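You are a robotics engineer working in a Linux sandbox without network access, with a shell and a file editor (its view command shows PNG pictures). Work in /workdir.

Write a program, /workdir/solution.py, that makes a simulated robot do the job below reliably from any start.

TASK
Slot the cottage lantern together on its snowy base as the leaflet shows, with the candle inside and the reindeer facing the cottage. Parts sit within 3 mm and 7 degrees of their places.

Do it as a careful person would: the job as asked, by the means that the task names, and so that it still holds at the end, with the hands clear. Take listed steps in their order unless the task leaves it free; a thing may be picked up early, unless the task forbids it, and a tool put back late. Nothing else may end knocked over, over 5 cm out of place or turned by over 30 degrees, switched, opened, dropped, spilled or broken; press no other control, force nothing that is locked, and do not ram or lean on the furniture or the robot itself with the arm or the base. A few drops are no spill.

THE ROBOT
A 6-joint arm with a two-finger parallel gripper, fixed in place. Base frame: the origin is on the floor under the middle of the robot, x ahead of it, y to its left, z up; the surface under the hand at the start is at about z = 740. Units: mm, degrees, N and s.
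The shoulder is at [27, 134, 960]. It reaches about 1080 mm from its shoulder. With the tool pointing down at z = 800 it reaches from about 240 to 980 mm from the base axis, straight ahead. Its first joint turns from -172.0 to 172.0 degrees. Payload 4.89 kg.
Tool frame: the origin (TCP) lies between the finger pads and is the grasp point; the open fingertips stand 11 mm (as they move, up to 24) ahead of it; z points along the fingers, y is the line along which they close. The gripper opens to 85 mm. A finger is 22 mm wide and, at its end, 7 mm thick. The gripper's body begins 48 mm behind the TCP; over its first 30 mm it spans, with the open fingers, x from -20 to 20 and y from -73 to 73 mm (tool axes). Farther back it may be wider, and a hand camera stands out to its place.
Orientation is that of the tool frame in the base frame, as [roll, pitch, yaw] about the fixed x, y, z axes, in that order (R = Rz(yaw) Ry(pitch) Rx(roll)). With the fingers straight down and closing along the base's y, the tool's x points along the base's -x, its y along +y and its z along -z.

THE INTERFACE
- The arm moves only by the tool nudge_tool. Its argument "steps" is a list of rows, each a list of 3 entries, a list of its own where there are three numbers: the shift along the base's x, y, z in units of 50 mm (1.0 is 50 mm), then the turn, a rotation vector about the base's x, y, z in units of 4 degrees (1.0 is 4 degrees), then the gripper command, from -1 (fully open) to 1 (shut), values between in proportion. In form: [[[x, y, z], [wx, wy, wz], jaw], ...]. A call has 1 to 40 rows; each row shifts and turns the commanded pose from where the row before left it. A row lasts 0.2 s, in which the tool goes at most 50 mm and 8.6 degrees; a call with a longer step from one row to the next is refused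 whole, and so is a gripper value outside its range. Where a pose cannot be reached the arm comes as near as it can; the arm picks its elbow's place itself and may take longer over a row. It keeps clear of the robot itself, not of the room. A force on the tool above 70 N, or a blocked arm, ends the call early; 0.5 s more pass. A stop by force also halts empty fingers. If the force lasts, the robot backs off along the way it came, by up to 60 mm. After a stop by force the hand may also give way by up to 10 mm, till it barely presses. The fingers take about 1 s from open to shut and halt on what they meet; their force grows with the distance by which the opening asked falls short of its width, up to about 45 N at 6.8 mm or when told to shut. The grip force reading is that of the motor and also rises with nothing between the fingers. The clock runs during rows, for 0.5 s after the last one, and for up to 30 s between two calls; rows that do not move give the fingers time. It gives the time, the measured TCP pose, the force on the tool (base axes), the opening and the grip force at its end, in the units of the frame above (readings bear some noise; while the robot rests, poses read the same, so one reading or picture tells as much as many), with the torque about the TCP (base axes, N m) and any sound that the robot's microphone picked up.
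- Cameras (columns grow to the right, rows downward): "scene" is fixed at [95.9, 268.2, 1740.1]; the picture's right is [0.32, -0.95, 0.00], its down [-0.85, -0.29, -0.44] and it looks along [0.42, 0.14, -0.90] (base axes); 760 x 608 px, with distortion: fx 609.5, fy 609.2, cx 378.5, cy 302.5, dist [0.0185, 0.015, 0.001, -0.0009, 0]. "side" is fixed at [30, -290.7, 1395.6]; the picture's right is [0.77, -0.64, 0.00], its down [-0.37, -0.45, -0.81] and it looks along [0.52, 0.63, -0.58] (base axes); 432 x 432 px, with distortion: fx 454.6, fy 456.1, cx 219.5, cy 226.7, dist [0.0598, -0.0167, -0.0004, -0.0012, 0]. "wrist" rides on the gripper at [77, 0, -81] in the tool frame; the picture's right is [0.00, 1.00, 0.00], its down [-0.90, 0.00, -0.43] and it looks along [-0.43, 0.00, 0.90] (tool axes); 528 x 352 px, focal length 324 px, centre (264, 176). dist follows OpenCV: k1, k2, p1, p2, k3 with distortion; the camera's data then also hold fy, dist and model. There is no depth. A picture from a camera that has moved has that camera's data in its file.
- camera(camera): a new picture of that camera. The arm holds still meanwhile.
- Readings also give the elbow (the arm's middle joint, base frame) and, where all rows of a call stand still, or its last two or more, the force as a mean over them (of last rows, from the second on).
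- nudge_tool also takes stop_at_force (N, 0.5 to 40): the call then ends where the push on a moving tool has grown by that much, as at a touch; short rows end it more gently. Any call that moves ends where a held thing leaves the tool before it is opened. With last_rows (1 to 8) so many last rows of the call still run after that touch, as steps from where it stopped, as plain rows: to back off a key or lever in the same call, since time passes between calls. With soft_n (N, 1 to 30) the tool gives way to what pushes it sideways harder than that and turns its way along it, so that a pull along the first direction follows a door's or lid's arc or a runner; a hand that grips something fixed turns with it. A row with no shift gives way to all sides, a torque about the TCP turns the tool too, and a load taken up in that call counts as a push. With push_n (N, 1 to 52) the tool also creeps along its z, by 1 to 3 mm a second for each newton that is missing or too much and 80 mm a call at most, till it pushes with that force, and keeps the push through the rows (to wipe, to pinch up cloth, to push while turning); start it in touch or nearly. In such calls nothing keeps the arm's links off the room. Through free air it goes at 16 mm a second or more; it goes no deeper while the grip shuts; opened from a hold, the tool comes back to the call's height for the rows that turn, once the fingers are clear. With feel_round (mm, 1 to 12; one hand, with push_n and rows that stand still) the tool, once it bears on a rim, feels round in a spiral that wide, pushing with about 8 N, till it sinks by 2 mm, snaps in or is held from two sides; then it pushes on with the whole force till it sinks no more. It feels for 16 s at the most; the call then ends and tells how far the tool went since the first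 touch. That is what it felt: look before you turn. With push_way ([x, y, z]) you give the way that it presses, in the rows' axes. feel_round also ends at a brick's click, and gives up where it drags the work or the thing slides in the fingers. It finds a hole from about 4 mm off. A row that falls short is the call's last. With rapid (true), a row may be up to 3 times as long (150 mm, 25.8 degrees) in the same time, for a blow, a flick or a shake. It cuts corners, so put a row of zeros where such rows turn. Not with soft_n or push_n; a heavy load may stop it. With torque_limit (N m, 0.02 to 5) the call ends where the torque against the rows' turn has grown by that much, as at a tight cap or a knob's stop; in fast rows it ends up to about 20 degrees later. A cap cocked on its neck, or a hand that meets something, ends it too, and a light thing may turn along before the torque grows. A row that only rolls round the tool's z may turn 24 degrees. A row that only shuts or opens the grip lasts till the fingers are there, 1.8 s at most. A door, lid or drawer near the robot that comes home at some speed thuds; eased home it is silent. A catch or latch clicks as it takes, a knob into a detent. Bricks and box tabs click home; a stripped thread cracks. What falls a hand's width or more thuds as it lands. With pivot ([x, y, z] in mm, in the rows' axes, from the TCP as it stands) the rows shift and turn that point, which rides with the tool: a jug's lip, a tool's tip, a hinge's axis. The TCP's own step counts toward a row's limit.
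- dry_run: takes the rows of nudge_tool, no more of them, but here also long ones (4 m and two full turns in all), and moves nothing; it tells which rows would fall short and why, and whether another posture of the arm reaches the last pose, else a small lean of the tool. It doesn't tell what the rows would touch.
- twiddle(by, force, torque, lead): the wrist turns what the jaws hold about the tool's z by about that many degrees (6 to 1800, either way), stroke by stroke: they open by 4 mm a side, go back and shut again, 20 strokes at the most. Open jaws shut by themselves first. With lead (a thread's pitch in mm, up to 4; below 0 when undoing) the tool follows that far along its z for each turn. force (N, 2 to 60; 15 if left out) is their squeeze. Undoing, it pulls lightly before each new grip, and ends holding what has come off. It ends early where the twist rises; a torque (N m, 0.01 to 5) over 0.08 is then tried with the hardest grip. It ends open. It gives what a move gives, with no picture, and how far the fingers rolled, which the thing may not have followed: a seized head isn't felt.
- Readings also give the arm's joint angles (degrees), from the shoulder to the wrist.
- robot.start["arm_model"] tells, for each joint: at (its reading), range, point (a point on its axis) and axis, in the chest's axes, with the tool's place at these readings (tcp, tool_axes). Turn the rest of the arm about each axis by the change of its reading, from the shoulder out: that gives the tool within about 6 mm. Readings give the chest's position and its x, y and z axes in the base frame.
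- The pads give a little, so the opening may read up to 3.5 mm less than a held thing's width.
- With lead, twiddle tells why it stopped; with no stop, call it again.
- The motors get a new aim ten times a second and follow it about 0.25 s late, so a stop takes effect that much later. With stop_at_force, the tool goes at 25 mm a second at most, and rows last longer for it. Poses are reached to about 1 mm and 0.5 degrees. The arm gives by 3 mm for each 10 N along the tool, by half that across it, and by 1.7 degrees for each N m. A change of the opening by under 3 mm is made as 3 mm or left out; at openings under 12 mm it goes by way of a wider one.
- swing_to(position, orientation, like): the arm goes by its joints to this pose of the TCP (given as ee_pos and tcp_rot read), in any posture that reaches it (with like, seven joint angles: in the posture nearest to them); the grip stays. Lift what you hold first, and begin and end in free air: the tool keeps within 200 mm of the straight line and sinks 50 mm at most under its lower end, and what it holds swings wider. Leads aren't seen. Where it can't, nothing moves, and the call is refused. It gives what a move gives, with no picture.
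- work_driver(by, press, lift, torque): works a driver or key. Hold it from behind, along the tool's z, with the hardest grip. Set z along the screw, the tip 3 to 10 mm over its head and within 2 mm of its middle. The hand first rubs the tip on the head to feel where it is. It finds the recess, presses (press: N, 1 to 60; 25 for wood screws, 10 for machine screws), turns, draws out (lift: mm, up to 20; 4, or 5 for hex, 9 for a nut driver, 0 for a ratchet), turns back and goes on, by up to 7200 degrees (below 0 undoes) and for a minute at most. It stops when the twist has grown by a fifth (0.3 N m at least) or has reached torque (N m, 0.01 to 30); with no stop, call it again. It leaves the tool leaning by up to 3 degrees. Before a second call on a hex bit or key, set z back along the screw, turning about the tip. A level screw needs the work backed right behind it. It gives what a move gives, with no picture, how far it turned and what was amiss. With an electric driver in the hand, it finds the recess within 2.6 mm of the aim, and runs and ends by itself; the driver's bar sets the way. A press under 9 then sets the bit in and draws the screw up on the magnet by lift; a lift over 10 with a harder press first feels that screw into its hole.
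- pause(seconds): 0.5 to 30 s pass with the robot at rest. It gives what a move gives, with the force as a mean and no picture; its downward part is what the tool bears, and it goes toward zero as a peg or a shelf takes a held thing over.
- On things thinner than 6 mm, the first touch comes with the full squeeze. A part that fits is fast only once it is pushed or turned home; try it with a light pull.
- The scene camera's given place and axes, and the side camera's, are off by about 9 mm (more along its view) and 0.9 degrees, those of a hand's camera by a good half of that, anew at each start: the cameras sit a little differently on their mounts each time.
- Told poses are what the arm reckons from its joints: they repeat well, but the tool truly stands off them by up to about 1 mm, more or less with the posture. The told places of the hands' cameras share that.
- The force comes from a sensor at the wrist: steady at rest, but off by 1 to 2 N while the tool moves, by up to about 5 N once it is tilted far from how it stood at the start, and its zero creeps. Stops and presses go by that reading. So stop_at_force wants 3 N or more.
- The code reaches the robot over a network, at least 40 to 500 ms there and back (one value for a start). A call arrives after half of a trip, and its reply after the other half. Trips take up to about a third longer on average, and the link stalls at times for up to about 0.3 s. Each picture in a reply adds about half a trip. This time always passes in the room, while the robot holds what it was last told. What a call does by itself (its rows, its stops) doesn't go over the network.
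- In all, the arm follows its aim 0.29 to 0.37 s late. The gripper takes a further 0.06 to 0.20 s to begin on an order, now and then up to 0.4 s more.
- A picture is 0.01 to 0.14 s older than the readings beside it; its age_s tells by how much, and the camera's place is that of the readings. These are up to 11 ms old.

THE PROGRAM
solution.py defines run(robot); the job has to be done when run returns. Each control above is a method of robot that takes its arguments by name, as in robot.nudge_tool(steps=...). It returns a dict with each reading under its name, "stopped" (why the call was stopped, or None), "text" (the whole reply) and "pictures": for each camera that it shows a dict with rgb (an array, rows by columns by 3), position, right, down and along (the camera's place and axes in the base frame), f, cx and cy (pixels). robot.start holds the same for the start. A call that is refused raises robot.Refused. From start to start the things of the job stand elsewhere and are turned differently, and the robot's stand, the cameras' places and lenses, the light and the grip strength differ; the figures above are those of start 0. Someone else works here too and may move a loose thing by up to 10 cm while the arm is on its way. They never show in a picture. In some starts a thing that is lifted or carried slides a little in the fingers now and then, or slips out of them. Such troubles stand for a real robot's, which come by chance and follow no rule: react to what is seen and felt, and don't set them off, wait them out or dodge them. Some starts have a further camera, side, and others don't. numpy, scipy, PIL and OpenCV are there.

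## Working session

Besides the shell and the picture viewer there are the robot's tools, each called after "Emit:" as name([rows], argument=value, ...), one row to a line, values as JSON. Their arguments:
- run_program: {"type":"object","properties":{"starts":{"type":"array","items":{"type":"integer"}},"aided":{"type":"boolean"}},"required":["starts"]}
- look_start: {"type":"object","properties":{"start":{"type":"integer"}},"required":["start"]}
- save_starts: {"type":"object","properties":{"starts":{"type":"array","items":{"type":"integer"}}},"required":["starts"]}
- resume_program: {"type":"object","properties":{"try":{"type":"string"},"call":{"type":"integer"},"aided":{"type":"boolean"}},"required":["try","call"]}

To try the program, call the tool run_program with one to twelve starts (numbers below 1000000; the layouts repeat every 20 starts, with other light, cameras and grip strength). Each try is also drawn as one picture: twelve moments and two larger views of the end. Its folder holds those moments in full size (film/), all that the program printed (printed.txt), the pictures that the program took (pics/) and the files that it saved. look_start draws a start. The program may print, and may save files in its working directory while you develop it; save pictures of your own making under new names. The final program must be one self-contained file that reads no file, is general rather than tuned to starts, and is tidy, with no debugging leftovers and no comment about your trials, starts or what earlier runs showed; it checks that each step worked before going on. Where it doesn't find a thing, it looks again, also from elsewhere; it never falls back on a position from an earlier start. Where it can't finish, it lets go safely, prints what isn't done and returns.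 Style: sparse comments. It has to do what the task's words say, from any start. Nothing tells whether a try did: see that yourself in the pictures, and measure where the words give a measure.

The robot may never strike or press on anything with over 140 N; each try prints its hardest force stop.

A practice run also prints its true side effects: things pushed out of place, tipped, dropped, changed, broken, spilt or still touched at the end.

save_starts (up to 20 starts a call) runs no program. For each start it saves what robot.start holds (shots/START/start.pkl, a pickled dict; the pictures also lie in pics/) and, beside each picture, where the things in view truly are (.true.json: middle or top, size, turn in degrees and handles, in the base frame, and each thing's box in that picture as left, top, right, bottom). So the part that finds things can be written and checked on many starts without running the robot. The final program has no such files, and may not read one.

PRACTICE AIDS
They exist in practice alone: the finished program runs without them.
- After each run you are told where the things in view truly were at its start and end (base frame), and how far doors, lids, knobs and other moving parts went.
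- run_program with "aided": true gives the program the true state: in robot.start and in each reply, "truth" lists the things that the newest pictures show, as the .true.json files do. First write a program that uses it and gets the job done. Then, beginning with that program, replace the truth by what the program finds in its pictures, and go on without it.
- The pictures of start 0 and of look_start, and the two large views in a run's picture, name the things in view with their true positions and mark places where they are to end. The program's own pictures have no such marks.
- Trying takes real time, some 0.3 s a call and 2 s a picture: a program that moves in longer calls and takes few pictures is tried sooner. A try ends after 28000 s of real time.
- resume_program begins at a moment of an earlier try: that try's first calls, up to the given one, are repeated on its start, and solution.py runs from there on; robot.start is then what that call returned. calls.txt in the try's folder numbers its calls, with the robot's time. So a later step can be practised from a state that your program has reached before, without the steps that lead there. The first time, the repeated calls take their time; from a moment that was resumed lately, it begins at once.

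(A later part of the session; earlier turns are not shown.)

Emit:
run_program(starts=[3,4,11,13], aided=true)

```text
start 3: the program ran to its end; ended at 2920 s after 850 calls; force stops 0; side effects: none; picture: runs/015_start3/film.png
truly, at the start (base frame, mm): snowy base middle [661.0, 195.0, 748.0], turned -60.0 degrees; battery candle middle [511.0, -101.0, 766.0], turned 15.0 degrees; door gable middle [732.0, 435.0, 796.0], turned -90.0 degrees; window gable middle [732.0, 565.0, 796.0], turned -90.0 degrees; side wall middle [680.0, 565.0, 772.0], turned -90.0 degrees; side wall middle [680.0, 435.0, 772.0], turned -90.0 degrees; dormer roof middle [603.0, 600.0, 766.0], turned -145.0 degrees; chimney roof middle [501.0, 431.0, 766.0], turned 31.0 degrees; tabbed fir half middle [755.0, 2.0, 787.0], turned -89.0 degrees; pointed fir half middle [756.0, -86.0, 789.0], turned -89.0 degrees; reindeer middle [758.0, -171.0, 783.0], turned -89.0 degrees; picket fence middle [686.0, -37.0, 764.0], turned -89.0 degrees; picket fence middle [687.0, -137.0, 764.0], turned -89.0 degrees; garden board middle [686.0, -87.0, 747.0], turned -89.0 degrees
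truly, at the end (base frame, mm): snowy base middle [661.0, 195.0, 748.0], turned -60.0 degrees; battery candle middle [661.0, 232.0, 770.0], turned -11.0 degrees; door gable middle [633.0, 216.0, 797.0], turned -59.0 degrees; window gable middle [646.0, -72.0, 773.0], turned -128.0 degrees; side wall middle [680.0, 565.0, 772.0], turned -90.0 degrees; side wall middle [678.0, 435.0, 773.0], turned -90.0 degrees; dormer roof middle [603.0, 600.0, 766.0], turned -145.0 degrees; chimney roof middle [501.0, 431.0, 766.0], turned 31.0 degrees; tabbed fir half middle [731.0, 68.0, 752.0], turned -5.0 degrees; pointed fir half middle [756.0, -86.0, 789.0], turned -89.0 degrees; reindeer middle [658.0, 125.0, 784.0], turned -60.0 degrees; picket fence middle [685.0, -37.0, 764.0], turned -89.0 degrees; picket fence middle [653.0, 15.0, 778.0], turned -66.0 degrees; wall board middle [650.0, 500.0, 747.0], turned -90.0 degrees
FAILED window gable
FAILED tabbed fir half
FAILED left fence
FAILED right fence
placed 3 clock 2891

start 4: the program ran to its end; ended at 2837 s after 804 calls; force stops 0; side effects: none; picture: runs/015_start4/film.png
truly, at the start (base frame, mm): snowy base middle [435.0, 373.0, 748.0], turned -30.0 degrees; battery candle middle [363.0, 55.0, 766.0], turned 172.0 degrees; door gable middle [574.0, 641.0, 796.0], turned -82.0 degrees; window gable middle [556.0, 770.0, 796.0], turned -82.0 degrees; side wall middle [504.0, 763.0, 772.0], turned -82.0 degrees; side wall middle [522.0, 634.0, 772.0], turned -82.0 degrees; dormer roof middle [396.0, 730.0, 766.0], turned -91.0 degrees; chimney roof middle [395.0, 591.0, 772.0], turned -150.0 degrees; tabbed fir half middle [595.0, 181.0, 787.0], turned -91.0 degrees; pointed fir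 half middle [594.0, 93.0, 789.0], turned -91.0 degrees; reindeer middle [592.0, 8.0, 783.0], turned -91.0 degrees; picket fence middle [525.0, 145.0, 764.0], turned -91.0 degrees; picket fence middle [523.0, 45.0, 764.0], turned -91.0 degrees; garden board middle [524.0, 95.0, 747.0], turned -91.0 degrees; cottage lantern leaflet middle [765.0, 341.0, 873.0], turned -91.0 degrees
truly, at the end (base frame, mm): snowy base middle [435.0, 372.0, 748.0], turned -30.0 degrees; battery candle middle [417.0, 404.0, 770.0], turned -166.0 degrees; door gable middle [582.0, 424.0, 742.0], turned 0.0 degrees; window gable middle [432.0, 432.0, 797.0], turned -30.0 degrees; side wall middle [504.0, 763.0, 772.0], turned -82.0 degrees; side wall middle [522.0, 634.0, 772.0], turned -82.0 degrees; dormer roof middle [396.0, 731.0, 766.0], turned -91.0 degrees; chimney roof middle [395.0, 591.0, 772.0], turned -150.0 degrees; tabbed fir half middle [507.0, 363.0, 788.0], turned 150.0 degrees; pointed fir half middle [508.0, 363.0, 802.0], turned -120.0 degrees; reindeer middle [466.0, 255.0, 763.0], turned 89.0 degrees; picket fence middle [465.0, 165.0, 757.0], turned 180.0 degrees; picket fence middle [411.0, 322.0, 765.0], turned -30.0 degrees; garden board middle [524.0, 95.0, 747.0], turned -91.0 degrees; cottage lantern leaflet middle [765.0, 341.0, 873.0], turned -91.0 degrees
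FAILED door gable
FAILED reindeer
FAILED left fence
placed 5 clock 2834

start 11: the program ran to its end; ended at 2007 s after 739 calls; force stops 0; side effects: none; picture: runs/015_start11/film.png
truly, at the start (base frame, mm): snowy base middle [517.0, 319.0, 748.0], turned -22.0 degrees; battery candle middle [343.0, 16.0, 766.0], turned 3.0 degrees; door gable middle [585.0, 575.0, 796.0], turned -80.0 degrees; window gable middle [562.0, 703.0, 796.0], turned -80.0 degrees; side wall middle [511.0, 694.0, 772.0], turned -80.0 degrees; side wall middle [534.0, 566.0, 772.0], turned -80.0 degrees; dormer roof middle [390.0, 652.0, 766.0], turned -77.0 degrees; chimney roof middle [454.0, 550.0, 772.0], turned -80.0 degrees; tabbed fir half middle [589.0, 102.0, 787.0], turned -88.0 degrees; pointed fir half middle [592.0, 14.0, 789.0], turned -88.0 degrees; reindeer middle [595.0, -71.0, 783.0], turned -88.0 degrees; picket fence middle [520.0, 61.0, 764.0], turned -88.0 degrees; picket fence middle [524.0, -39.0, 764.0], turned -88.0 degrees; garden board middle [522.0, 11.0, 747.0], turned -88.0 degrees; cottage lantern leaflet middle [765.0, 359.0, 873.0], turned -91.0 degrees
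truly, at the end (base frame, mm): snowy base middle [517.0, 319.0, 748.0], turned -22.0 degrees; battery candle middle [493.0, 348.0, 770.0], turned -2.0 degrees; door gable middle [809.0, 73.0, 742.0], turned 120.0 degrees; window gable middle [506.0, 378.0, 797.0], turned 158.0 degrees; side wall middle [511.0, 694.0, 772.0], turned -80.0 degrees; side wall middle [532.0, 566.0, 773.0], turned -80.0 degrees; dormer roof middle [390.0, 652.0, 766.0], turned -77.0 degrees; chimney roof middle [454.0, 550.0, 772.0], turned -80.0 degrees; tabbed fir half middle [589.0, 320.0, 788.0], turned -22.0 degrees; pointed fir half middle [689.0, 113.0, 742.0], turned -107.0 degrees; reindeer middle [464.0, 231.0, 742.0], turned 50.0 degrees; picket fence middle [477.0, 227.0, 746.0], turned 157.0 degrees; picket fence middle [460.0, 79.0, 757.0], turned 120.0 degrees; garden board middle [521.0, 11.0, 747.0], turned -88.0 degrees; cottage lantern leaflet middle [765.0, 359.0, 873.0], turned -91.0 degrees
FAILED door gable
FAILED pointed fir half
FAILED reindeer
FAILED left fence
FAILED right fence
placed 3 clock 2005

start 13: the program ran to its end; ended at 2854 s after 881 calls; force stops 0; side effects: none; picture: runs/015_start13/film.png
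truly, at the start (base frame, mm): snowy base middle [576.0, 132.0, 748.0], turned -171.0 degrees; battery candle middle [743.0, -212.0, 766.0], turned -116.0 degrees; door gable middle [682.0, 385.0, 796.0], turned -90.0 degrees; window gable middle [682.0, 515.0, 796.0], turned -90.0 degrees; side wall middle [630.0, 515.0, 772.0], turned -90.0 degrees; side wall middle [630.0, 385.0, 772.0], turned -90.0 degrees; dormer roof middle [515.0, 549.0, 766.0], turned 154.0 degrees; chimney roof middle [537.0, 410.0, 772.0], turned 119.0 degrees; tabbed fir half middle [666.0, -24.0, 787.0], turned -91.0 degrees; pointed fir half middle [664.0, -112.0, 789.0], turned -91.0 degrees; reindeer middle [662.0, -197.0, 783.0], turned -91.0 degrees; picket fence middle [595.0, -61.0, 764.0], turned -91.0 degrees; picket fence middle [593.0, -161.0, 764.0], turned -91.0 degrees; garden board middle [594.0, -111.0, 747.0], turned -91.0 degrees
truly, at the end (base frame, mm): snowy base middle [576.0, 132.0, 748.0], turned -171.0 degrees; battery candle middle [610.0, 118.0, 770.0], turned 40.0 degrees; door gable middle [605.0, 150.0, 797.0], turned 9.0 degrees; window gable middle [625.0, 39.0, 758.0], turned 7.0 degrees; side wall middle [630.0, 515.0, 772.0], turned -90.0 degrees; side wall middle [630.0, 385.0, 772.0], turned -90.0 degrees; dormer roof middle [515.0, 549.0, 766.0], turned 154.0 degrees; chimney roof middle [537.0, 410.0, 772.0], turned 119.0 degrees; tabbed fir half middle [514.0, 94.0, 788.0], turned 9.0 degrees; pointed fir half middle [534.0, -180.0, 757.0], turned 180.0 degrees; reindeer middle [606.0, 62.0, 762.0], turned 136.0 degrees; picket fence middle [537.0, -39.0, 757.0], turned 120.0 degrees; picket fence middle [570.0, 104.0, 758.0], turned -7.0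 degrees; garden board middle [595.0, -110.0, 747.0], turned -91.0 degrees; cottage lantern leaflet middle [879.0, 208.0, 873.0], turned -74.0 degrees; wall board middle [600.0, 450.0, 747.0], turned -90.0 degrees
FAILED window gable
FAILED pointed fir half
FAILED reindeer
FAILED left fence
FAILED right fence
placed 3 clock 2851
```

```bash
cd /workdir; ls; ls dev runs; wc -l dev/*.py; cat dev/build.sh; cat /tmp/sub.py; cat /tmp/t.py
```

```text
__pycache__
dev
old
pics
runs
shots
solution.py
start0
v
dev:
an1.py
an2.py
an3.py
an4.py
an5.py
build.sh
c1.py
c2.py
core.py
dbg.py
e1.py
e2.py
e3.py
e4.py
e5.py
e6.py
env.py
f0.py
f1.py
f2.py
f3.py
f4.py
finding.py
grid.py
inject.py
job.py
lib0.py
mount0.pkl
parts.py
r1.py
resume.py
roofs0.pkl
s1.py
scene.py
shapes.py
show.py
slides.py
t1.py
t2.py
t3.py
t4.py
t5.py
t6.py
t7.py
t8.py
t9.py
truthful.py
vision.py
x1.py
x2.py
x3.py

runs:
002_start1
003_start0
004_start0
005_start0
006_start0
006_start1
007_start0
008_start21
008_start22
008_start23
008_start24
008_start27
008_start29
008_start30
008_start32
009_start4
009_start5
009_start6
010_start5
011_start1
011_start4
011_start5
011_start6
012_start1
012_start10
012_start11
012_start12
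012_start13
012_start2
012_start3
012_start4
012_start6
012_start7
012_start8
012_start9
013_start2
014_start1
014_start11
014_start8
014_start9
015_start11
015_start13
015_start3
015_start4
    15 dev/an1.py
    53 dev/an2.py
    39 dev/an3.py
    20 dev/an4.py
    11 dev/an5.py
    39 dev/c1.py
    17 dev/c2.py
   216 dev/core.py
    21 dev/dbg.py
    16 dev/e1.py
    39 dev/e2.py
    21 dev/e3.py
    12 dev/e4.py
    28 dev/e5.py
    25 dev/e6.py
    16 dev/env.py
    13 dev/f0.py
    16 dev/f1.py
    18 dev/f2.py
    16 dev/f3.py
    31 dev/f4.py
   162 dev/finding.py
    14 dev/grid.py
    30 dev/inject.py
   489 dev/job.py
    40 dev/lib0.py
   139 dev/parts.py
    12 dev/r1.py
    28 dev/resume.py
    45 dev/s1.py
   144 dev/scene.py
   239 dev/shapes.py
    21 dev/show.py
    14 dev/slides.py
    24 dev/t1.py
     7 dev/t2.py
     8 dev/t3.py
    12 dev/t4.py
     6 dev/t5.py
    16 dev/t6.py
    11 dev/t7.py
     9 dev/t8.py
     9 dev/t9.py
    19 dev/truthful.py
   176 dev/vision.py
    25 dev/x1.py
    45 dev/x2.py
    58 dev/x3.py
  2484 total
cd /workdir/dev
cat core.py shapes.py vision.py finding.py parts.py scene.py job.py > ../solution.py
if [ "$1" = final ]; then grep -v '#D$' ../solution.py > /tmp/s.py; mv /tmp/s.py ../solution.py; else cat dbg.py $1 >> ../solution.py; fi
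python3 -m py_compile ../solution.py && wc -l ../solution.py
def sub(f,a,b):
    f='/workdir/dev/'+f
    s=open(f).read(); assert s.count(a)==1,(f,a,s.count(a)); open(f,'w').write(s.replace(a,b))
exec(open('/workdir/dev/show.py').read())
j=builder(load('014_start11')[-1],11); k=j.arm.kin; j.P['candle'].T=None
print(np.array(j.scene.free_spots(j.P['reindeer'])))
for n in ('door gable','left wall','tabbed fir half','pointed fir half','reindeer','left fence'):
    p=j.P[n]; print(n)
    for c,R in (([450,10,757],rot(EZ*40)@rot(EX*90)),([730,-20,742],rot(EZ*200)@rot(EX*-90)),([730,-20,742],rot(EZ*100)@rot(EX*-90))):
        old=p.T; p.T=pose(c,R)@pose(-p.shape.middle); t0=time.time()
        for a,poses in enumerate(j.scene.rests(p)):
            plan=poses and j.scene.plan(p,p.spares,poses)
            if plan: print('   ',a,len(poses),plan[1].width,round(tilt_of(plan[0]@plan[1].G)),round(tilt_of(plan[2]@plan[1].G)),offset_of(plan[2])[:3],round(time.time()-t0,1)); break
        else: print('    none',round(time.time()-t0,1))
        p.T=old
```

```bash
cd /workdir; cat dev/core.py dev/shapes.py
```

```text
import copy
import functools
import itertools

import numpy as np
import cv2
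from scipy import ndimage, optimize
from scipy.spatial.transform import Rotation

EX, EY, EZ = np.eye(3)
DOWN = np.diag([-1.0, 1.0, -1.0])


# ---------------------------------------------------------------- geometry

def unit(v):
    v = np.asarray(v, float)
    return v / np.linalg.norm(v, axis=-1, keepdims=True)


def rot(w):
    """Rotation matrix of a rotation vector in degrees."""
    return cv2.Rodrigues(np.radians(np.asarray(w, float)))[0]


def rotvec(R):
    return np.degrees(Rotation.from_matrix(R[:3, :3]).as_rotvec())


def pose(p=(0, 0, 0), R=np.eye(3)):
    T = np.eye(4)
    T[:3, :3], T[:3, 3] = R, p
    return T


def inv(T):
    return pose(-T[:3, :3].T @ T[:3, 3], T[:3, :3].T)


def apply(T, P):
    return np.asarray(P, float) @ T[:3, :3].T + T[:3, 3]


def shifted(T, d):
    return pose(T[:3, 3] + d, T[:3, :3])


def twist(x):
    return pose(x[:3], rot(x[3:6]))


def offset_of(T):
    return np.r_[T[:3, 3], rotvec(T)]


def heading(a):
    return np.array([np.cos(np.radians(a)), np.sin(np.radians(a)), 0.0])


def yaw_of(T):
    return np.degrees(np.arctan2(T[1, 0], T[0, 0]))


def tilt_of(T):
    return np.degrees(np.arccos(min(abs(T[2, 2]), 1)))


def wrap(a):
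    return (a + 180.0) % 360.0 - 180.0


def swing_of(z, start=-EZ):
    """Shortest rotation vector from start to the direction z."""
    axis = np.cross(start, z)
    s = np.linalg.norm(axis)
    return axis / max(s, 1e-9) * np.degrees(np.arctan2(s, start @ z))


# ---------------------------------------------------------------- the arm

class Kinematics:
    def __init__(self, start):
        m = start["arm_model"]
        self.joints = [i for i, a in enumerate(m["axis"]) if np.linalg.norm(a) > 0.5]
        chest = pose(start["chest position"], np.array(start["chest axes"], float).T)
        self.zero = np.array(m["at"], float)[self.joints]
        self.range = np.array(m["range"], float)[self.joints]
        self.points = apply(chest, np.array(m["point"], float)[self.joints])
        self.axes = unit(np.array(m["axis"], float)[self.joints]) @ chest[:3, :3].T
        self.tool = chest @ pose(m["tcp"], np.array(m["tool_axes"], float).T)

    def forward(self, q):
        T, points, axes = np.eye(4), [], []
        for p, a, d in zip(self.points, self.axes, q - self.zero):
            points.append(apply(T, p))
            axes.append(T[:3, :3] @ a)
            R = rot(a * d)
            T = T @ pose(p - R @ p, R)
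        return T @ self.tool, np.array(points), np.array(axes)

    def solve(self, goal):
        """Joint angles for a tool pose in the elbow-up posture, or None."""
        q = self.zero.copy()
        reach = goal[:3, 3] - self.points[0]
        home = self.tool[:3, 3] - self.points[0]
        q[0] += wrap(np.degrees(np.arctan2(reach[1], reach[0]) - np.arctan2(home[1], home[0])))
        q[5] += wrap(q[0] - self.zero[0] - spin_of(goal) + spin_of(self.tool))
        for _ in range(40):
            T, points, axes = self.forward(q)
            e = np.r_[goal[:3, 3] - T[:3, 3], 4 * rotvec(goal[:3, :3] @ T[:3, :3].T)]
            if np.abs(e).max() < 0.3:
                q[5] = wrap(q[5])
                return q
            J = np.r_[np.radians(np.cross(axes, T[:3, 3] - points)).T, 4 * axes.T]
            step = np.linalg.solve(J.T @ J + 0.02 * np.eye(6), J.T @ e)
            q = q + step * min(1.0, 20.0 / np.abs(step).max())
            q[2] = max(q[2], 3.0)
        return None

    def reaches(self, goal):
        q = self.solve(goal)
        return q is not None and q[2] > 14

    def margin(self, q):
        """Degrees by which a posture stays inside the limits and off the singular ones."""
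        return min((q - self.range[:, 0]).min() - 4, (self.range[:, 1] - q).min() - 4, q[2] - 18, q[4] - 25, 155 - q[4])


def spin_of(T):
    return yaw_of(rot(-swing_of(T[:3, 2])) @ T[:3, :3] @ DOWN)


class Trouble(Exception):
    """A step didn't work."""


def nearest_on(poses, T):
    """Where the aim rests after a stop: on its path, unless the hand is far from that."""
    between = [pose(a[:3, 3] + k * (b - a)[:3, 3], b[:3, :3]) for a, b in zip(poses, poses[1:]) for k in np.arange(0, 1.1, 0.1)]
    best = min(between, key=lambda S: np.linalg.norm((S - T)[:3, 3]))
    return best if np.abs(offset_of(inv(best) @ T)).max() < 1.5 else T.copy()


class Arm:
    """least: while something is held, the opening below which it is gone."""

    def __init__(self, robot):
        self.robot = robot
        self.kin = Kinematics(robot.start)
        self.jaw, self.least = -1.0, None
        self.read(robot.start)
        self.aim = self.T.copy()

    def read(self, reply):
        self.reply = reply
        R = Rotation.from_euler("xyz", reply["tcp_rot"], degrees=True).as_matrix()
        self.T = pose(reply["ee_pos"], R)
        self.q = np.array(reply["joint angles"], float)[self.kin.joints]
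        self.force = np.array(reply["force"], float)
        self.width = float(reply["width"])
        self.stopped = reply["stopped"]
        if self.least and (self.width < self.least or "left the tool" in (self.stopped or "")):
            self.least, self.aim = None, self.T.copy()
            raise Trouble("it slipped out of the fingers")

    def path(self, start, goals, step, turn):
        """Poses along straight legs; the hand spins the way that its last joint allows."""
        poses, q = [start], self.q
        for goal in goals:
            T = poses[-1]
            spin = wrap(spin_of(goal) - spin_of(T))
            end = self.kin.solve(goal) if abs(spin) > 3 else None
            if end is not None:
                needed = (end[0] - q[0]) - (end[5] - q[5])
                spin += 360 * round((needed - spin) / 360)
                q = end
            s0, s1 = swing_of(T[:3, 2]), swing_of(goal[:3, 2])
            shift = goal[:3, 3] - T[:3, 3]
            n = int(np.ceil(max(1, np.linalg.norm(shift) / step, (abs(spin) + np.linalg.norm(s1 - s0)) / turn)))
            poses += [pose(T[:3, 3] + k * shift, rot(s0 + k * (s1 - s0)) @ rot(EZ * (spin_of(T) + k * spin)) @ DOWN)
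                      for k in np.arange(1, n + 1) / n]
        return poses

    def move(self, *goals, step=40.0, turn=8.0, rest=0, **options):
        """Goes through the goals; False if something stopped the arm."""
        poses = self.path(self.aim, goals, step, turn) + [goals[-1]] * rest
        rows = [[((b - a)[:3, 3] / 50).tolist(), (rotvec(b @ inv(a)) / 4).tolist(), self.jaw]
                for a, b in zip(poses, poses[1:])]
        for i in range(0, len(rows), 40):
            self.read(self.robot.nudge_tool(steps=rows[i:i + 40], **options))
            if self.stopped:
                self.aim = nearest_on(poses[i:i + 41], self.T)
                return False
        self.aim = goals[-1].copy()
        return True

    def reach(self, *goals, **options):
        """A move in free air that also takes out the drift between the aim and the hand."""
        goal = goals[-1]
        for legs in (goals, [goal], [goal]):
            if not self.move(*legs, rest=1, **options):
                return False
            shift, turn = self.T[:3, 3] - goal[:3, 3], rotvec(self.T @ inv(goal))
            if np.abs(shift).max() < 0.8 and np.abs(turn).max() < 0.45:
                return True
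            self.aim = self.T.copy()
        return np.abs(shift).max() < 2.5

    def open(self, opening):
        """Sets the opening for the moves to come."""
        self.jaw = float(np.clip(1 - opening / 42.5, -1, 1))

    def grip(self, opening):
        self.open(opening)
        self.read(self.robot.nudge_tool(steps=[[[0, 0, 0], [0, 0, 0], self.jaw]]))
        return self.width


# ---------------------------------------------------------------- shapes

def box(x, y, w, h):
    return [(x - w / 2, y - h / 2), (x + w / 2, y - h / 2), (x + w / 2, y + h / 2), (x - w / 2, y + h / 2)]


def arc(x, y, r, a=0, b=345, step=15):
    return [tuple(np.array([x, y]) + r * heading(t)[:2]) for t in np.arange(a, b + 1, step)]


def divided(loop, n):
    loop = np.array(loop, float)
    return np.array([a + (b - a) * k / n for a, b in zip(loop, np.roll(loop, -1, 0)) for k in range(n)])


def mirrored(half):
    return half + [(-x, y) for x, y in half[::-1] if x != 0]


def panes(y, size):
    d = size / 2 + 1
    return [box(i * d, y + j * d, size, size) for i in (-1, 1) for j in (-1, 1)]


class Solid:
    """A prism: an outline and its holes in the frame's xy plane, drawn from z = lo to hi."""

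    def __init__(self, loops, lo, hi, frame=np.eye(4), spacing=2.5, cell=0.25):
        self.lo, self.hi, self.frame, self.cell, self.spacing = lo, hi, frame, cell, spacing
        self.loops = [np.array(loop, float) for loop in loops]
        for i, loop in enumerate(self.loops):
            if (cv2.contourArea(loop.astype(np.float32), True) > 0) != (i == 0):
                self.loops[i] = loop[::-1]
        self.low, self.high = np.r_[self.loops[0].min(0), lo], np.r_[self.loops[0].max(0), hi]
        self.corner = self.low[:2] - 12
        mask = np.zeros(np.ceil((self.high[:2] + 12 - self.corner) / cell).astype(int)[::-1], np.uint8)
        cv2.fillPoly(mask, [np.round((l - self.corner) / cell * 16).astype(np.int32) for l in self.loops], 1, shift=4)
        inside, outside = (cv2.distanceTransform(m, cv2.DIST_L2, 5) for m in (mask, 1 - mask))
        self.field = (outside - np.maximum(inside - 1, 0)) * cell

    def distance(self, Q):
        """Signed distance of points given in the solid's frame."""
        at = (Q[..., :2] - self.corner) / self.cell
        held = np.clip(at, 0, np.array(self.field.shape[::-1]) - 1)
        i = (held + 0.5).astype(int)
        flat = self.field[i[..., 1], i[..., 0]] + np.abs(at - held).max(-1) * self.cell
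        return np.maximum(flat, np.maximum(self.lo - Q[..., 2], Q[..., 2] - self.hi))

    def hides(self, eye, Q):
        ray = Q - eye
        ray[np.abs(ray) < 1e-6] = 1e-6
        a, b = (self.low - eye) / ray, (self.high - eye) / ray
        t0, t1 = np.maximum(np.minimum(a, b).max(1), 0), np.minimum(np.maximum(a, b).min(1), 1)
        hit = t1 > t0
        if hit.any():
            t = t0[hit, None] + (t1 - t0)[hit, None] * np.linspace(0, 1, 40)
            hit[hit] = (self.distance(eye + t[..., None] * ray[hit, None]) < -0.3).any(1)
        return hit

    def corners(self):
        return apply(self.frame, [(x, y, z) for x, y in self.loops[0] for z in (self.lo, self.hi)])

    def moved(self, T):
        solid = copy.copy(self)
        solid.frame = T @ self.frame
        return solid

    def edges(self):
        """Points on the edges, as rows: place, direction, both faces' normals, rounded or not."""
        out = []
        for loop in self.loops:
            loop = np.c_[loop, np.zeros(len(loop))]
            sides = np.roll(loop, -1, 0) - loop
            normals = np.cross(unit(sides), EZ)
            for i, (p, side, n) in enumerate(zip(loop, sides, normals)):
                length = np.linalg.norm(side)
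                count = max(1, round(length / self.spacing)) if length > 1.4 else 0
                for k in range(count):
                    for z, up in ((self.lo, -EZ), (self.hi, EZ)):
                        out.append(np.r_[p + side * (k + 0.5) / count + z * EZ, side / length, n, up, 0])
                count = max(2, round((self.hi - self.lo) / self.spacing)) if n @ normals[i - 1] < 0.9999 else 0
                for k in range(count):
                    z = self.lo + (self.hi - self.lo) * (k + 0.5) / count
                    out.append(np.r_[p + z * EZ, EZ, n, normals[i - 1], n @ normals[i - 1] > 0.85])
        return moved_edges(np.array(out), self.frame)


def moved_edges(e, T):
    return np.c_[apply(T, e[:, :3]), (e[:, 3:12].reshape(-1, 3, 3) @ T[:3, :3].T).reshape(-1, 9), e[:, 12]]


def unhidden(eye, P, things):
    """Which of the points none of the things hides from the eye."""
    ok = np.ones(len(P), bool)
    for shape, T in things:
        for solid in shape.solids:
            if ok.any():
                back = inv(T @ solid.frame)
                ok[ok] = ~solid.hides(apply(back, eye), apply(back, P[ok]))
    return ok


class Shape:
    def __init__(self, *solids, plain=(), edges=None):
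        """Plain solids take up room, but their edges are not looked for."""
        self.solids, self.bulk = solids, solids + tuple(plain)
        self.edges = np.vstack([s.edges() for s in solids]) if edges is None else edges
        self.points = np.vstack([s.edges() for s in self.bulk])[:, :3]
        self.middle = (self.points.min(0) + self.points.max(0)) / 2
        self.radius = np.linalg.norm(self.points - self.middle, axis=1).max()

    def shown(self, eye):
        """The edge points that can be seen from this place in the shape's frame."""
        e = self.edges
        ray = unit(eye - e[:, :3])
        a, b = (ray * e[:, 6:9]).sum(1) > 0, (ray * e[:, 9:12]).sum(1) > 0
        e = e[np.where(e[:, 12] > 0, a != b, a | b) & (np.abs((ray * e[:, 3:6]).sum(1)) < 0.985)]
        return e[unhidden(eye, e[:, :3], [(self, np.eye(4))])]

    def moved(self, T):
        shape = copy.copy(self)
        shape.solids, shape.bulk = ([s.moved(T) for s in solids] for solids in (self.solids, self.bulk))
        shape.edges, shape.points, shape.middle = moved_edges(self.edges, T), apply(T, self.points), apply(T, self.middle)
        return shape

    def distance(self, T, P):
        return np.min([s.distance(apply(inv(T @ s.frame), P)) for s in self.bulk], axis=0)


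def turned(profile, step):
    """The edges of a round body with this (radius, z) profile; they show only on its outline."""
    P = np.array([(r, 0, z) for r, z in profile], float)
    sides = np.diff(P, axis=0)
    normals, out = np.cross(EY, unit(sides)), []
    for i, (p, side, n) in enumerate(zip(P, sides, normals)):
        if i and p[0] > 10:
            out.append(np.r_[p, EY, n, normals[i - 1]])
        count = round(abs(side[2]) / 1.5 - 0.3)
        for k in range(count):
            out.append(np.r_[p + side * (k + 0.5) / count, unit(side), rot(EZ * step / 2) @ n, rot(-EZ * step / 2) @ n])
    out = np.reshape(out, (-1, 4, 3))
    return np.array([np.r_[(e @ rot(EZ * a).T).ravel(), 1] for a in np.arange(0, 360, step) for e in out])


# Plates: x along the plate, z up from the shoulder that stands on the base.
UPRIGHT = pose(R=rot(EX * 90))
TAB = 11.0
PITCH = 40.0
RIDGE = 93.6


def plate(loops, tab=0):
    parts = [Solid(loops, -2, 2, UPRIGHT, spacing=1.8)]
    if tab:
        half = [(tab / 2 - 1.2, -TAB), (tab / 2, 1.2 - TAB), (tab / 2, 0)]
        parts.append(Solid([mirrored(half)], -2, 2, UPRIGHT))
    return Shape(*parts)


GABLE = mirrored([(50, 0), (50, 51.6), (41.8, 58.5), (40.3, 56), (40.3, 30), (35.7, 30), (35.7, 56),
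                  (34.2, 58.8), (34.2, 64.9), (24.5, 73), (28.2, 77.5), (28.1, 79.2), (19.2, 86.6),
                  (17.5, 86.5), (13.8, 82), (0, RIDGE)])
STAR = [tuple(np.array([0, 66]) + (7.5, 3.5)[k % 2] * heading(90 + 36 * k)[:2]) for k in range(10)]
BOUGHS = [(28, 0), (28, 6), (16, 30), (23, 30), (11, 55), (17, 55)]
PICKETS = [(x + dx, y) for x in (20, 10, 0, -10, -20)
           for dx, y in ((3.5, 20), (3.5, 24), (0, 29.3), (-3.5, 24), (-3.5, 20))][1:-1]
DEER = [(-20, 0), (20, 0), (20, 4.2), (17.2, 4.2), (15.6, 23.9), (17, 27.5), (16.4, 30.9), (21.4, 35.2),
        (20.2, 37.6), (14.2, 33.5), (8.4, 35.1), (-7.4, 35.2), (-11.6, 48.9), (-8.4, 55.9), (-1.3, 62.3),
        (-2.6, 64.2), (-5.4, 63.1), (-6.7, 66.6), (-8.9, 66.2), (-8.3, 60.4), (-10.7, 58.3), (-15.2, 63.2),
        (-17, 61.8), (-12.5, 55), (-14.6, 50.2), (-24, 46.8), (-26.1, 44.5), (-26.1, 42.1), (-24.1, 40),
        (-17.8, 40.4), (-14.6, 29), (-14.3, 23.1), (-15.2, 4.2), (-20, 4.2)]

DOOR_GABLE = plate([GABLE, [(-12, 5), (12, 5)] + arc(0, 35, 12, 0, 180), STAR], 40)
WINDOW_GABLE = plate([GABLE, arc(0, 68, 6, 0, 340, 20)] + panes(36, 11), 40)
WALL = plate([mirrored([(29.7, 30), (29.7, 2.5), (28.2, 0)][::-1]
                       + [(34.3, 30), (34.3, 2.5), (35.8, 0), (42, 0), (42, 58.6)])] + panes(31.5, 10))
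TABBED_FIR = plate([mirrored(BOUGHS + [(7.6, 76), (3.8, 76), (2.3, 73.5), (2.3, 42)])], 24)
POINTED_FIR = plate([mirrored([(2.3, 42), (2.3, 2.5), (3.8, 0)] + BOUGHS + [(0, 92)])])
REINDEER = plate([DEER, [(-10.4, 4.2), (12.7, 4.2), (11, 21), (-9.7, 21.2)]], 24)
FENCE = plate([[(-23.5, 0), (23.5, 0)] + PICKETS] + [box(x, 11.2, 3, 10) for x in (-15, -5, 5, 15)], 24)

# Roofs: origin in the middle of the top face, x toward the scalloped eave.
SHEET = [[(-40, 48), (-40, -48)] + [p for y in range(-42, 43, 12) for p in arc(34, y, 6, -90, 60, 30)] + [(34, 48)],
         box(-16, 32, 15, 5), box(-16, -32, 15, 5)]
CHIMNEY_ROOF = Shape(Solid(SHEET, -4, 0), Solid([[(11, 0), (-15, 31), (-28.8, 19.4), (-12.5, 0)]], -9, 9, UPRIGHT))
DORMER_ROOF = Shape(Solid(SHEET, -4, 0), Solid([[(17, 0), (1, 19), (-21, 0)]], -12, 12, UPRIGHT))

# The candle's origin is under its foot; those of the base and the boards are in the middle of their tops.
WAX = [(0, 0), (17, 0), (18, 1), (18, 33), (17, 34), (0, 34)]
FLAME = [(1.5, 34), (3.6, 38), (4.2, 41), (3.1, 46), (0.6, 52)]
CANDLE = Shape(Solid([arc(0, 0, 17.6, 0, 350, 10)], 0.4, 33.6),
               plain=[Solid([arc(0, 0, 18)], 0, 34), Solid([arc(0, 0, 3, 0, 300, 60)], 34, 52)],
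               edges=np.vstack([turned(WAX, 6), turned(FLAME, 10)]))
SLOTS = {"door": (-32, -14, 40.6), "window": (-32, 50, 40.6), "fir": (67, 28, 24.6),
         "deer": (62, -38, 24.6), "left": (-70, -56, 24.6), "right": (4, -56, 24.6)}
HOUSE = np.array([-32.0, 18.0, 0.0])
RIM = [p for k, (x, y) in enumerate(((92, 62), (-92, 62), (-92, -62), (92, -62)))
       for p in arc(x, y, 10, 90 * k, 90 * k + 90, 22.5)]
BASE = Shape(Solid([RIM, arc(*HOUSE[:2], 18.7, 0, 350, 10)] + [box(x, y, n, 4.6) for x, y, n in SLOTS.values()],
                   -12, 0, spacing=3), plain=[Solid([RIM], -16, -12, spacing=12, cell=1)])
BASE.edges = BASE.edges[BASE.edges[:, 2] == 0]
STAND = Solid([divided([(0, 0), (193, 0), (140, 265), (130, 265)], 6)], -210, 210, pose(R=rot(EZ * 90)) @ UPRIGHT, 15, 2)
LEAFLET = Shape(Solid([box(0, 148.5, 420, 297)], -2, 0, pose(R=rot(EX * 63)), spacing=10, cell=2), plain=[STAND])


def board_shape(*slots):
    outline = divided(box(0, 0, 270, 220), 4)
    return Shape(Solid([outline] + [box(x, y, n, 4.6) for x, y, n in slots], -15, 0, spacing=7, cell=0.5))


BOARD = board_shape()
WALL_BOARD = board_shape((65, 82, 41), (-65, 82, 41), (65, 30, 85), (-65, 30, 85))
GARDEN_BOARD = board_shape((-88, 70, 25), (0, 70, 57), (87.5, 70, 25), (-50, 0, 25), (50, 0, 25))


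def linkage(opening):
    """The angle of the fingers' links, and how far their tips stand ahead of the TCP."""
    a = np.arccos((opening / 2 - 5.5) / 57.5) - np.arctan2(44, 37)
    return a, 37 * np.sin(a) + 44 * np.cos(a) - 33


@functools.lru_cache(None)
def hand_shape(opening):
    """The gripper with its linkage, palm, wrist and camera, in the tool frame."""
    w, (a, tip) = opening / 2, linkage(opening)
    knee = np.array([30.6 + 31.7 * np.cos(a - 0.12), -83.6 + 31.7 * np.sin(a - 0.12)])
    pad = [(w, tip), (w + 7.5, tip), (w + 7.5, tip - 38), (w, tip - 38)]
    back = [(w + 7, tip - 1), (w + 11, tip - 1), (w + 14, tip - 8), (w + 17, tip - 40), (w + 33, tip - 48),
            knee + (7, 0), knee + (0, -10), (20, -85), (8, -78), (w + 2, tip - 46), (w + 7, tip - 38)]
    link = [(w + 2, tip - 41), (w + 13, tip - 39), (24, -72), (8, -80)]
    solids = []
    for side in (1, -1):
        frame = pose(R=np.array([EY * side, EZ, EX * side]).T)
        solids += [Solid([outline], -half, half, frame, 4, 0.5) for outline, half in ((pad, 11), (back, 12), (link, 19))]
    body = [Solid([arc(0, 0, r, 0, 345)], lo, hi, spacing=10, cell=2) for r, lo, hi in ((40, -150, -66), (55, -290, -150))]
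    lens = Solid([[(30, -92), (62, -88), (101, -67), (113, -92), (75, -118), (30, -112)]], -26, 26, UPRIGHT, 6, 1)
    return Shape(*solids, plain=body + [lens])
```

```bash
cd /workdir; cat dev/parts.py dev/scene.py
```

```text
# ---------------------------------------------------------------- the kit

HALF_TURN = pose(R=rot(EZ * 180))


class Thing:
    def __init__(self, name, shape):
        self.name, self.shape, self.T = name, shape, None

    @property
    def centre(self):
        return apply(self.T, self.shape.middle)


def lift_of(tool):
    """The steepest way up that runs between the pads."""
    return unit(EZ - tool[2, 1] * tool[:3, 1])


class Grip:
    """G: the tool's pose in the part's frame. A pinch holds a plate's edges with the pads' corners."""

    def __init__(self, G, width, cost=0.0, pinch=False):
        self.G, self.width, self.cost, self.pinch = G, width, cost, pinch

    def way(self, tool):
        """The way along which the open hand comes and goes."""
        return -tool[:3, 2] if self.pinch else lift_of(tool)


def grips(width, spots, leans=(0, 15, -15, 30, -30, 45, -45), turn=0, flipped=0, cost=0):
    """Grips that close along the part's y (turn 90: its x), with a spot (x, z) 12 mm behind the fingertips."""
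    found = []
    for rank, (x, z) in enumerate(spots):
        for lean in leans:
            R = rot(EY * lean) @ DOWN
            G = pose(R=rot(EZ * turn)) @ pose((x, 0, z) - (linkage(width)[1] - 12) * R[:, 2], R)
            found += [Grip(G, width, cost + rank / 2), Grip(G @ HALF_TURN, width, cost + rank / 2 + flipped)]
    return found


def face_grips(shape):
    """Grips on a plate's faces from all round, where the pads find enough to hold."""
    pad, found = [(x, 0, z) for x in (-8, 0, 8) for z in (0, 7, 14, 21)], []
    for lean in range(0, 360, 15):
        out = rot(EY * lean) @ EZ
        edge = ((shape.points - shape.middle) @ out).max()
        for cost, inset in enumerate((32, 20, 8)):
            spot = shape.middle + out * max(edge - inset, 0)
            found += grips(4, [spot[::2]], [lean], cost=2 * cost)
    return [g for g in found if (shape.distance(inv(g.G), pad) < 0).sum() > 3]


def pinches(spans, up=EZ):
    """Grips for a plate that lies flat, at each (width, x, z); most lean toward its side that is to be up."""
    found = []
    for rank, (width, x, z) in enumerate(spans):
        for face in (EY, -EY):
            for slant in (40, 30, 20, 0, -30):
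                c, s = heading(slant)[:2]
                across, along = c * up - s * face, -c * face - s * up
                corner = np.array([x, 0, z]) - 1.2 * face + 1.5 * np.sign(slant) * up
                G = pose(corner - 11 * np.sign(slant) * across - linkage(width)[1] * along,
                         np.array([across, np.cross(along, across), along]).T)
                found += [Grip(G @ S, width, rank + abs(slant) / 8, True) for S in (np.eye(4), HALF_TURN)]
    return found


class Part(Thing):
    """place: where it belongs on the base. depth: the length of its way in. snag: the lowest height at which it
    can be caught on that way. holds: the grips that it is put in with. spares: further ones to pick it up with.
    turns: those about z that leave it alike. rack: its board and its place there."""

    def __init__(self, name, shape, place, depth, snag, holds, spares=(), turns=(0, 180), rack=None):
        super().__init__(name, shape)
        self.place, self.depth, self.snag, self.rack = place, depth, snag, rack
        self.holds, self.spares = holds, holds + list(spares) + (face_grips(shape) if rack else [])
        self.turns = [pose(R=rot(EZ * a)) for a in turns]
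        self.is_roof = shape in (DORMER_ROOF, CHIMNEY_ROOF)
        self.placed = False

    def alike(self):
        """The poses that look like its own; for a lying candle, those with a level y."""
        if self.shape is not CANDLE or tilt_of(self.T) < 45:
            return [self.T @ S for S in self.turns]
        z = self.T[:3, 2]
        return [pose(self.T[:3, 3], np.array([np.cross(y, z), y, z]).T) for y in unit(np.cross([EZ, -EZ], z))]

    def attitudes(self):
        """The ways in which it can rest, the handiest first."""
        on_end = [[rot(EY * 90), rot(EY * -90)]] if self.shape in (WALL, DOOR_GABLE, WINDOW_GABLE) else []
        return [[np.eye(3)]] + on_end + [[rot(EX * 90), rot(EX * -90)]] * bool(self.rack)

    def slack(self):
        """How far (mm, degrees) a fit may move it."""
        if tilt_of(self.T) < 4 and not self.is_roof:
            return (5, 5, 0.5, 1, 0.5, 0.1 if self.shape is CANDLE else 5)
        return (5, 5, 5, 6, 6, 0.1 if self.shape is CANDLE else 6)


def on_base(x, y, yaw=0):
    return pose((x, y, 0), rot(EZ * yaw))


def on_gables(yaw):
    R = rot(EZ * yaw) @ rot(EY * PITCH)
    return pose(HOUSE + RIDGE * EZ + R @ (41, 0, 4), R)


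def kit(walls, garden):
    """The parts in the leaflet's order."""
    slot = {name: on_base(x, y) for name, (x, y, _) in SLOTS.items()}
    left, right = (on_base(HOUSE[0] + x, HOUSE[1], 90) for x in (-38, 38))
    candle = grips(36, [(0, 28), (2, 31), (3, 34)], (0, 15, 30, 45, 50, 55, 60))
    gable = TAB, 8.5, grips(4, [(0, 48), (0, 58), (0, 68)]), pinches([(56.4, 0, 78), (68.4, 0, 64)])
    wall = 59, 25, grips(4, [(0, 35), (0, 42)]), [
        g for side in (1, -1) for g in pinches([(58.6, side * x, 29.3) for x in (8, 20, -8)], side * EX)]
    boughs = pinches([(46, 0, 30), (34, 0, 55)])
    fence = TAB, 8.5, grips(47, [(0, 18), (0, 21)], (15, -15, 30, -30), 90), pinches([(47, 0, 16)])
    dormer = grips(24, [(1, 14), (1, 16), (1, 18)], (-20, -10, -30, 0, -40), flipped=30)
    chimney = grips(18, [(-12, 18), (-15, 22)], (-20, -10, -30, 0, -40), flipped=30)
    return [
        Part("candle", CANDLE, pose(HOUSE - 12 * EZ), 12, 8.5, candle, turns=range(0, 360, 30)),
        Part("door gable", DOOR_GABLE, slot["door"], *gable, rack=(walls, (65, 82, 0))),
        Part("window gable", WINDOW_GABLE, slot["window"], *gable, rack=(walls, (-65, 82, 0))),
        Part("left wall", WALL, left, *wall, rack=(walls, (65, 30, -12))),
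        Part("right wall", WALL, right, *wall, rack=(walls, (-65, 30, -12))),
        Part("dormer roof", DORMER_ROOF, on_gables(180), 7, 4.5, dormer, turns=(0,)),
        Part("chimney roof", CHIMNEY_ROOF, on_gables(0), 7, 4.5, chimney, turns=(0,)),
        Part("tabbed fir half", TABBED_FIR, slot["fir"], TAB, 8.5, grips(4, [(0, 30), (0, 46)]), boughs,
             rack=(garden, (-88, 70, 0))),
        Part("pointed fir half", POINTED_FIR, slot["fir"] @ on_base(0, 0, 90), 76, 30,
             grips(4, [(18, 30), (20, 40), (18, 54)], (0, 15, 30, 45)), boughs, rack=(garden, (0, 70, -12))),
        Part("reindeer", REINDEER, slot["deer"], TAB, 8.5, grips(4, [(-6, 22), (-3, 32)]), pinches([(31, 0.9, 21)]),
             (0,), (garden, (87.5, 70, 0))),
        Part("left fence", FENCE, slot["left"], *fence, rack=(garden, (-50, 0, 0))),
        Part("right fence", FENCE, slot["right"], *fence, rack=(garden, (50, 0, 0)))]


# ---------------------------------------------------------------- the table top

OPEN = 12
WORST = 70.0


def lean_cost(tool):
    return (tilt_of(tool) / 20) ** 2 if tool[2, 2] < -0.3 else np.inf


class Scene:
    """What stands where, and which poses of the hand are free."""

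    def __init__(self, kin):
        self.kin, self.table, self.top, self.missed = kin, 740.0, None, []
        self.base, self.leaflet = Thing("base", BASE), Thing("leaflet", LEAFLET)
        self.boards = [Thing("wall board", WALL_BOARD), Thing("garden board", GARDEN_BOARD)]
        self.parts = kit(*self.boards)
        self.things = [self.base, self.leaflet] + self.boards + self.parts

    def known(self, *skip):
        return [t for t in self.things if t not in skip and t.T is not None]

    def around(self, p, skip=None, reach=260):
        """The shapes and poses of the things near a point."""
        return [(t.shape, t.T) for t in self.known(skip) if np.linalg.norm(t.centre - p) < reach]

    def tallest(self, skip):
        tops = [apply(t.T, t.shape.points)[:, 2].max() for t in self.known(skip, self.leaflet)]
        return max(tops + [self.table + 105])

    def shift_base(self, T):
        for part in self.parts:
            if part.placed:
                part.T = T @ inv(self.base.T) @ part.T
        self.base.T = T

    def at_home(self, part):
        place = self.base.T @ part.place
        return (np.linalg.norm((part.T - place)[:3, 3]) < 2.5
                and part.shape.distance(place, apply(part.T, part.shape.points)).max() < 6)

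    def room(self, shape, T, *skip):
        """The gap between a shape and everything else, up to 30 mm."""
        P = apply(T, shape.points)
        gap = min(30.0, P[:, 2].min() - self.table)
        for thing in self.known(*skip):
            near = P[np.linalg.norm(P - thing.centre, axis=1) < thing.shape.radius + 30]
            if len(near):
                own = thing.shape.distance(thing.T, near).min()
                if own < 25:
                    own = min(own, shape.distance(T, apply(thing.T, thing.shape.points)).min())
                gap = min(gap, own - (15 if thing is self.leaflet else 0))
        return gap

    def ease(self, tool):
        """How well the arm takes a pose, roughly in degrees; below 0 it can't."""
        q = self.kin.solve(tool)
        if q is None or any((np.abs(offset_of(inv(T) @ tool)) < (45, 45, 80, 10, 10, 20)).all() for T in self.missed):
            return -99.0
        ease, joints = self.kin.margin(q), self.kin.forward(q)[1]
        if self.leaflet.T is not None:
            links = divided(joints[2:], 4)[:13]
            ease = min(ease, LEAFLET.distance(self.leaflet.T, links).min() / 2 - 38, links[:, 2].min() - self.table - 160)
            low, high = self.top.outline.min(0) + 60, self.top.outline.max(0) - 60
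            if (joints[4:, :2] > high).any() or (joints[4:, 1] < low[1]).any():
                ease = min(ease, 2)  # there may be walls beyond the table
        return ease

    def gap(self, part, T):
        """How far a part at this pose would float, or be sunk into something."""
        P = apply(T, part.shape.points)
        shared = max((t.shape.distance(t.T, P) < 1).mean() for t in self.known(part, self.base, *self.boards))
        return -30.0 if shared > 0.4 else self.room(part.shape, T, part, self.leaflet)

    def shows(self, part, eye):
        """How much of a part's edges can be told apart from this place."""
        P = apply(part.T, part.shape.shown(apply(inv(part.T), eye))[:, :3])
        rays = unit(P[unhidden(eye, P, self.around(part.centre, part))] - eye)
        return len(np.unique(np.round(rays * 80), axis=0))

    def strain(self, T, grip, part):
        """How awkward it is for the arm and the hand to come down on a part at this pose, or to leave it."""
        tool, gap = T @ grip.G, np.inf
        for extra, h in ((OPEN, 0), (0, 0), (OPEN, 12), (OPEN, 30), (OPEN, 55)):
            gap = min(gap, self.room(hand_shape(grip.width + extra), shifted(tool, h * grip.way(tool)), part))
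            if gap < (-0.5 if grip.pinch else 0.5):
                return np.inf
        ease = min(self.ease(shifted(tool, h * EZ)) for h in (0, 70))
        return np.inf if ease < 0 else 0.6 * max(0, 4.5 - gap) ** 2 + 0.3 * max(0, 12 - ease)

    def easiest(self, poses, grip, part, bound=WORST):
        best = None
        for T in poses:
            cost = lean_cost(T @ grip.G)
            if cost < bound:
                cost += self.strain(T, grip, part)
                if cost < bound:
                    best, bound = T, cost - 0.1
        return best, bound + 0.1

    def plan(self, part, choice, places):
        """The best way, with one of the grips, from the part's pose to one of the places: (pose, grip, place)."""
        starts, best, bound = part.alike(), None, WORST
        least = [[min(lean_cost(T @ g.G) for T in poses) for poses in (starts, places)] for g in choice]
        for grip, (a, b) in sorted(zip(choice, least), key=lambda o: o[0].cost + sum(o[1])):
            if grip.cost + a + b < bound and part.shape.distance(inv(grip.G), hand_shape(grip.width + 2).points).min() > 0.3:
                start, a = self.easiest(starts, grip, part, bound - grip.cost - b)
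                if start is not None:
                    place, b = self.easiest(places, grip, part, bound - grip.cost - a)
                    if place is not None:
                        best, bound = (start, grip, place), grip.cost + a + b - 0.2
        return best

    def free_spots(self, part):
        """Roomy places on the fronts of the boards, or on the table between the things."""
        things = self.known(part)
        hull = cv2.convexHull(np.float32(np.vstack([apply(t.T, t.shape.points) for t in things])[:, :2]))
        spots = [apply(board.T, (x, -60, 0)) for board in self.boards for x in (-70, 0, 70)]
        spots += [np.r_[p, self.table] for p in GRID[::12, ::12].reshape(-1, 2) if cv2.pointPolygonTest(hull, tuple(p), False) > 0]

        def merit(p):
            near = [t for t in things if t not in self.boards or p[2] < self.table + 5]
            room = min(t.shape.distance(t.T, [p + 8 * EZ, p + 40 * EZ]).min() for t in near)
            return min(room, 100) - 0.1 * abs(np.hypot(*p[:2]) - 620) - 0.04 * np.linalg.norm(p - part.centre)

        best = []
        for p in sorted(spots, key=merit, reverse=True):
            if len(best) < 5 and all(np.linalg.norm(p - q) > 60 for q in best):
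                best.append(p)
        return best

    def rests(self, part):
        """For each attitude that the part can rest in, its poses just over the free spots."""
        spots = self.free_spots(part)
        for attitudes in part.attitudes():
            poses = []
            for p, R in itertools.product(spots, attitudes):
                P = part.shape.points @ R.T
                foot = np.r_[(R @ part.shape.middle)[:2], P[:, 2].min() - 1]
                poses += [pose(p, rot(EZ * yaw)) @ pose(-foot, R) for yaw in range(0, 360, 30)]
            yield [T for T in poses if self.room(part.shape, shifted(T, 8 * EZ), part) > 8]
```

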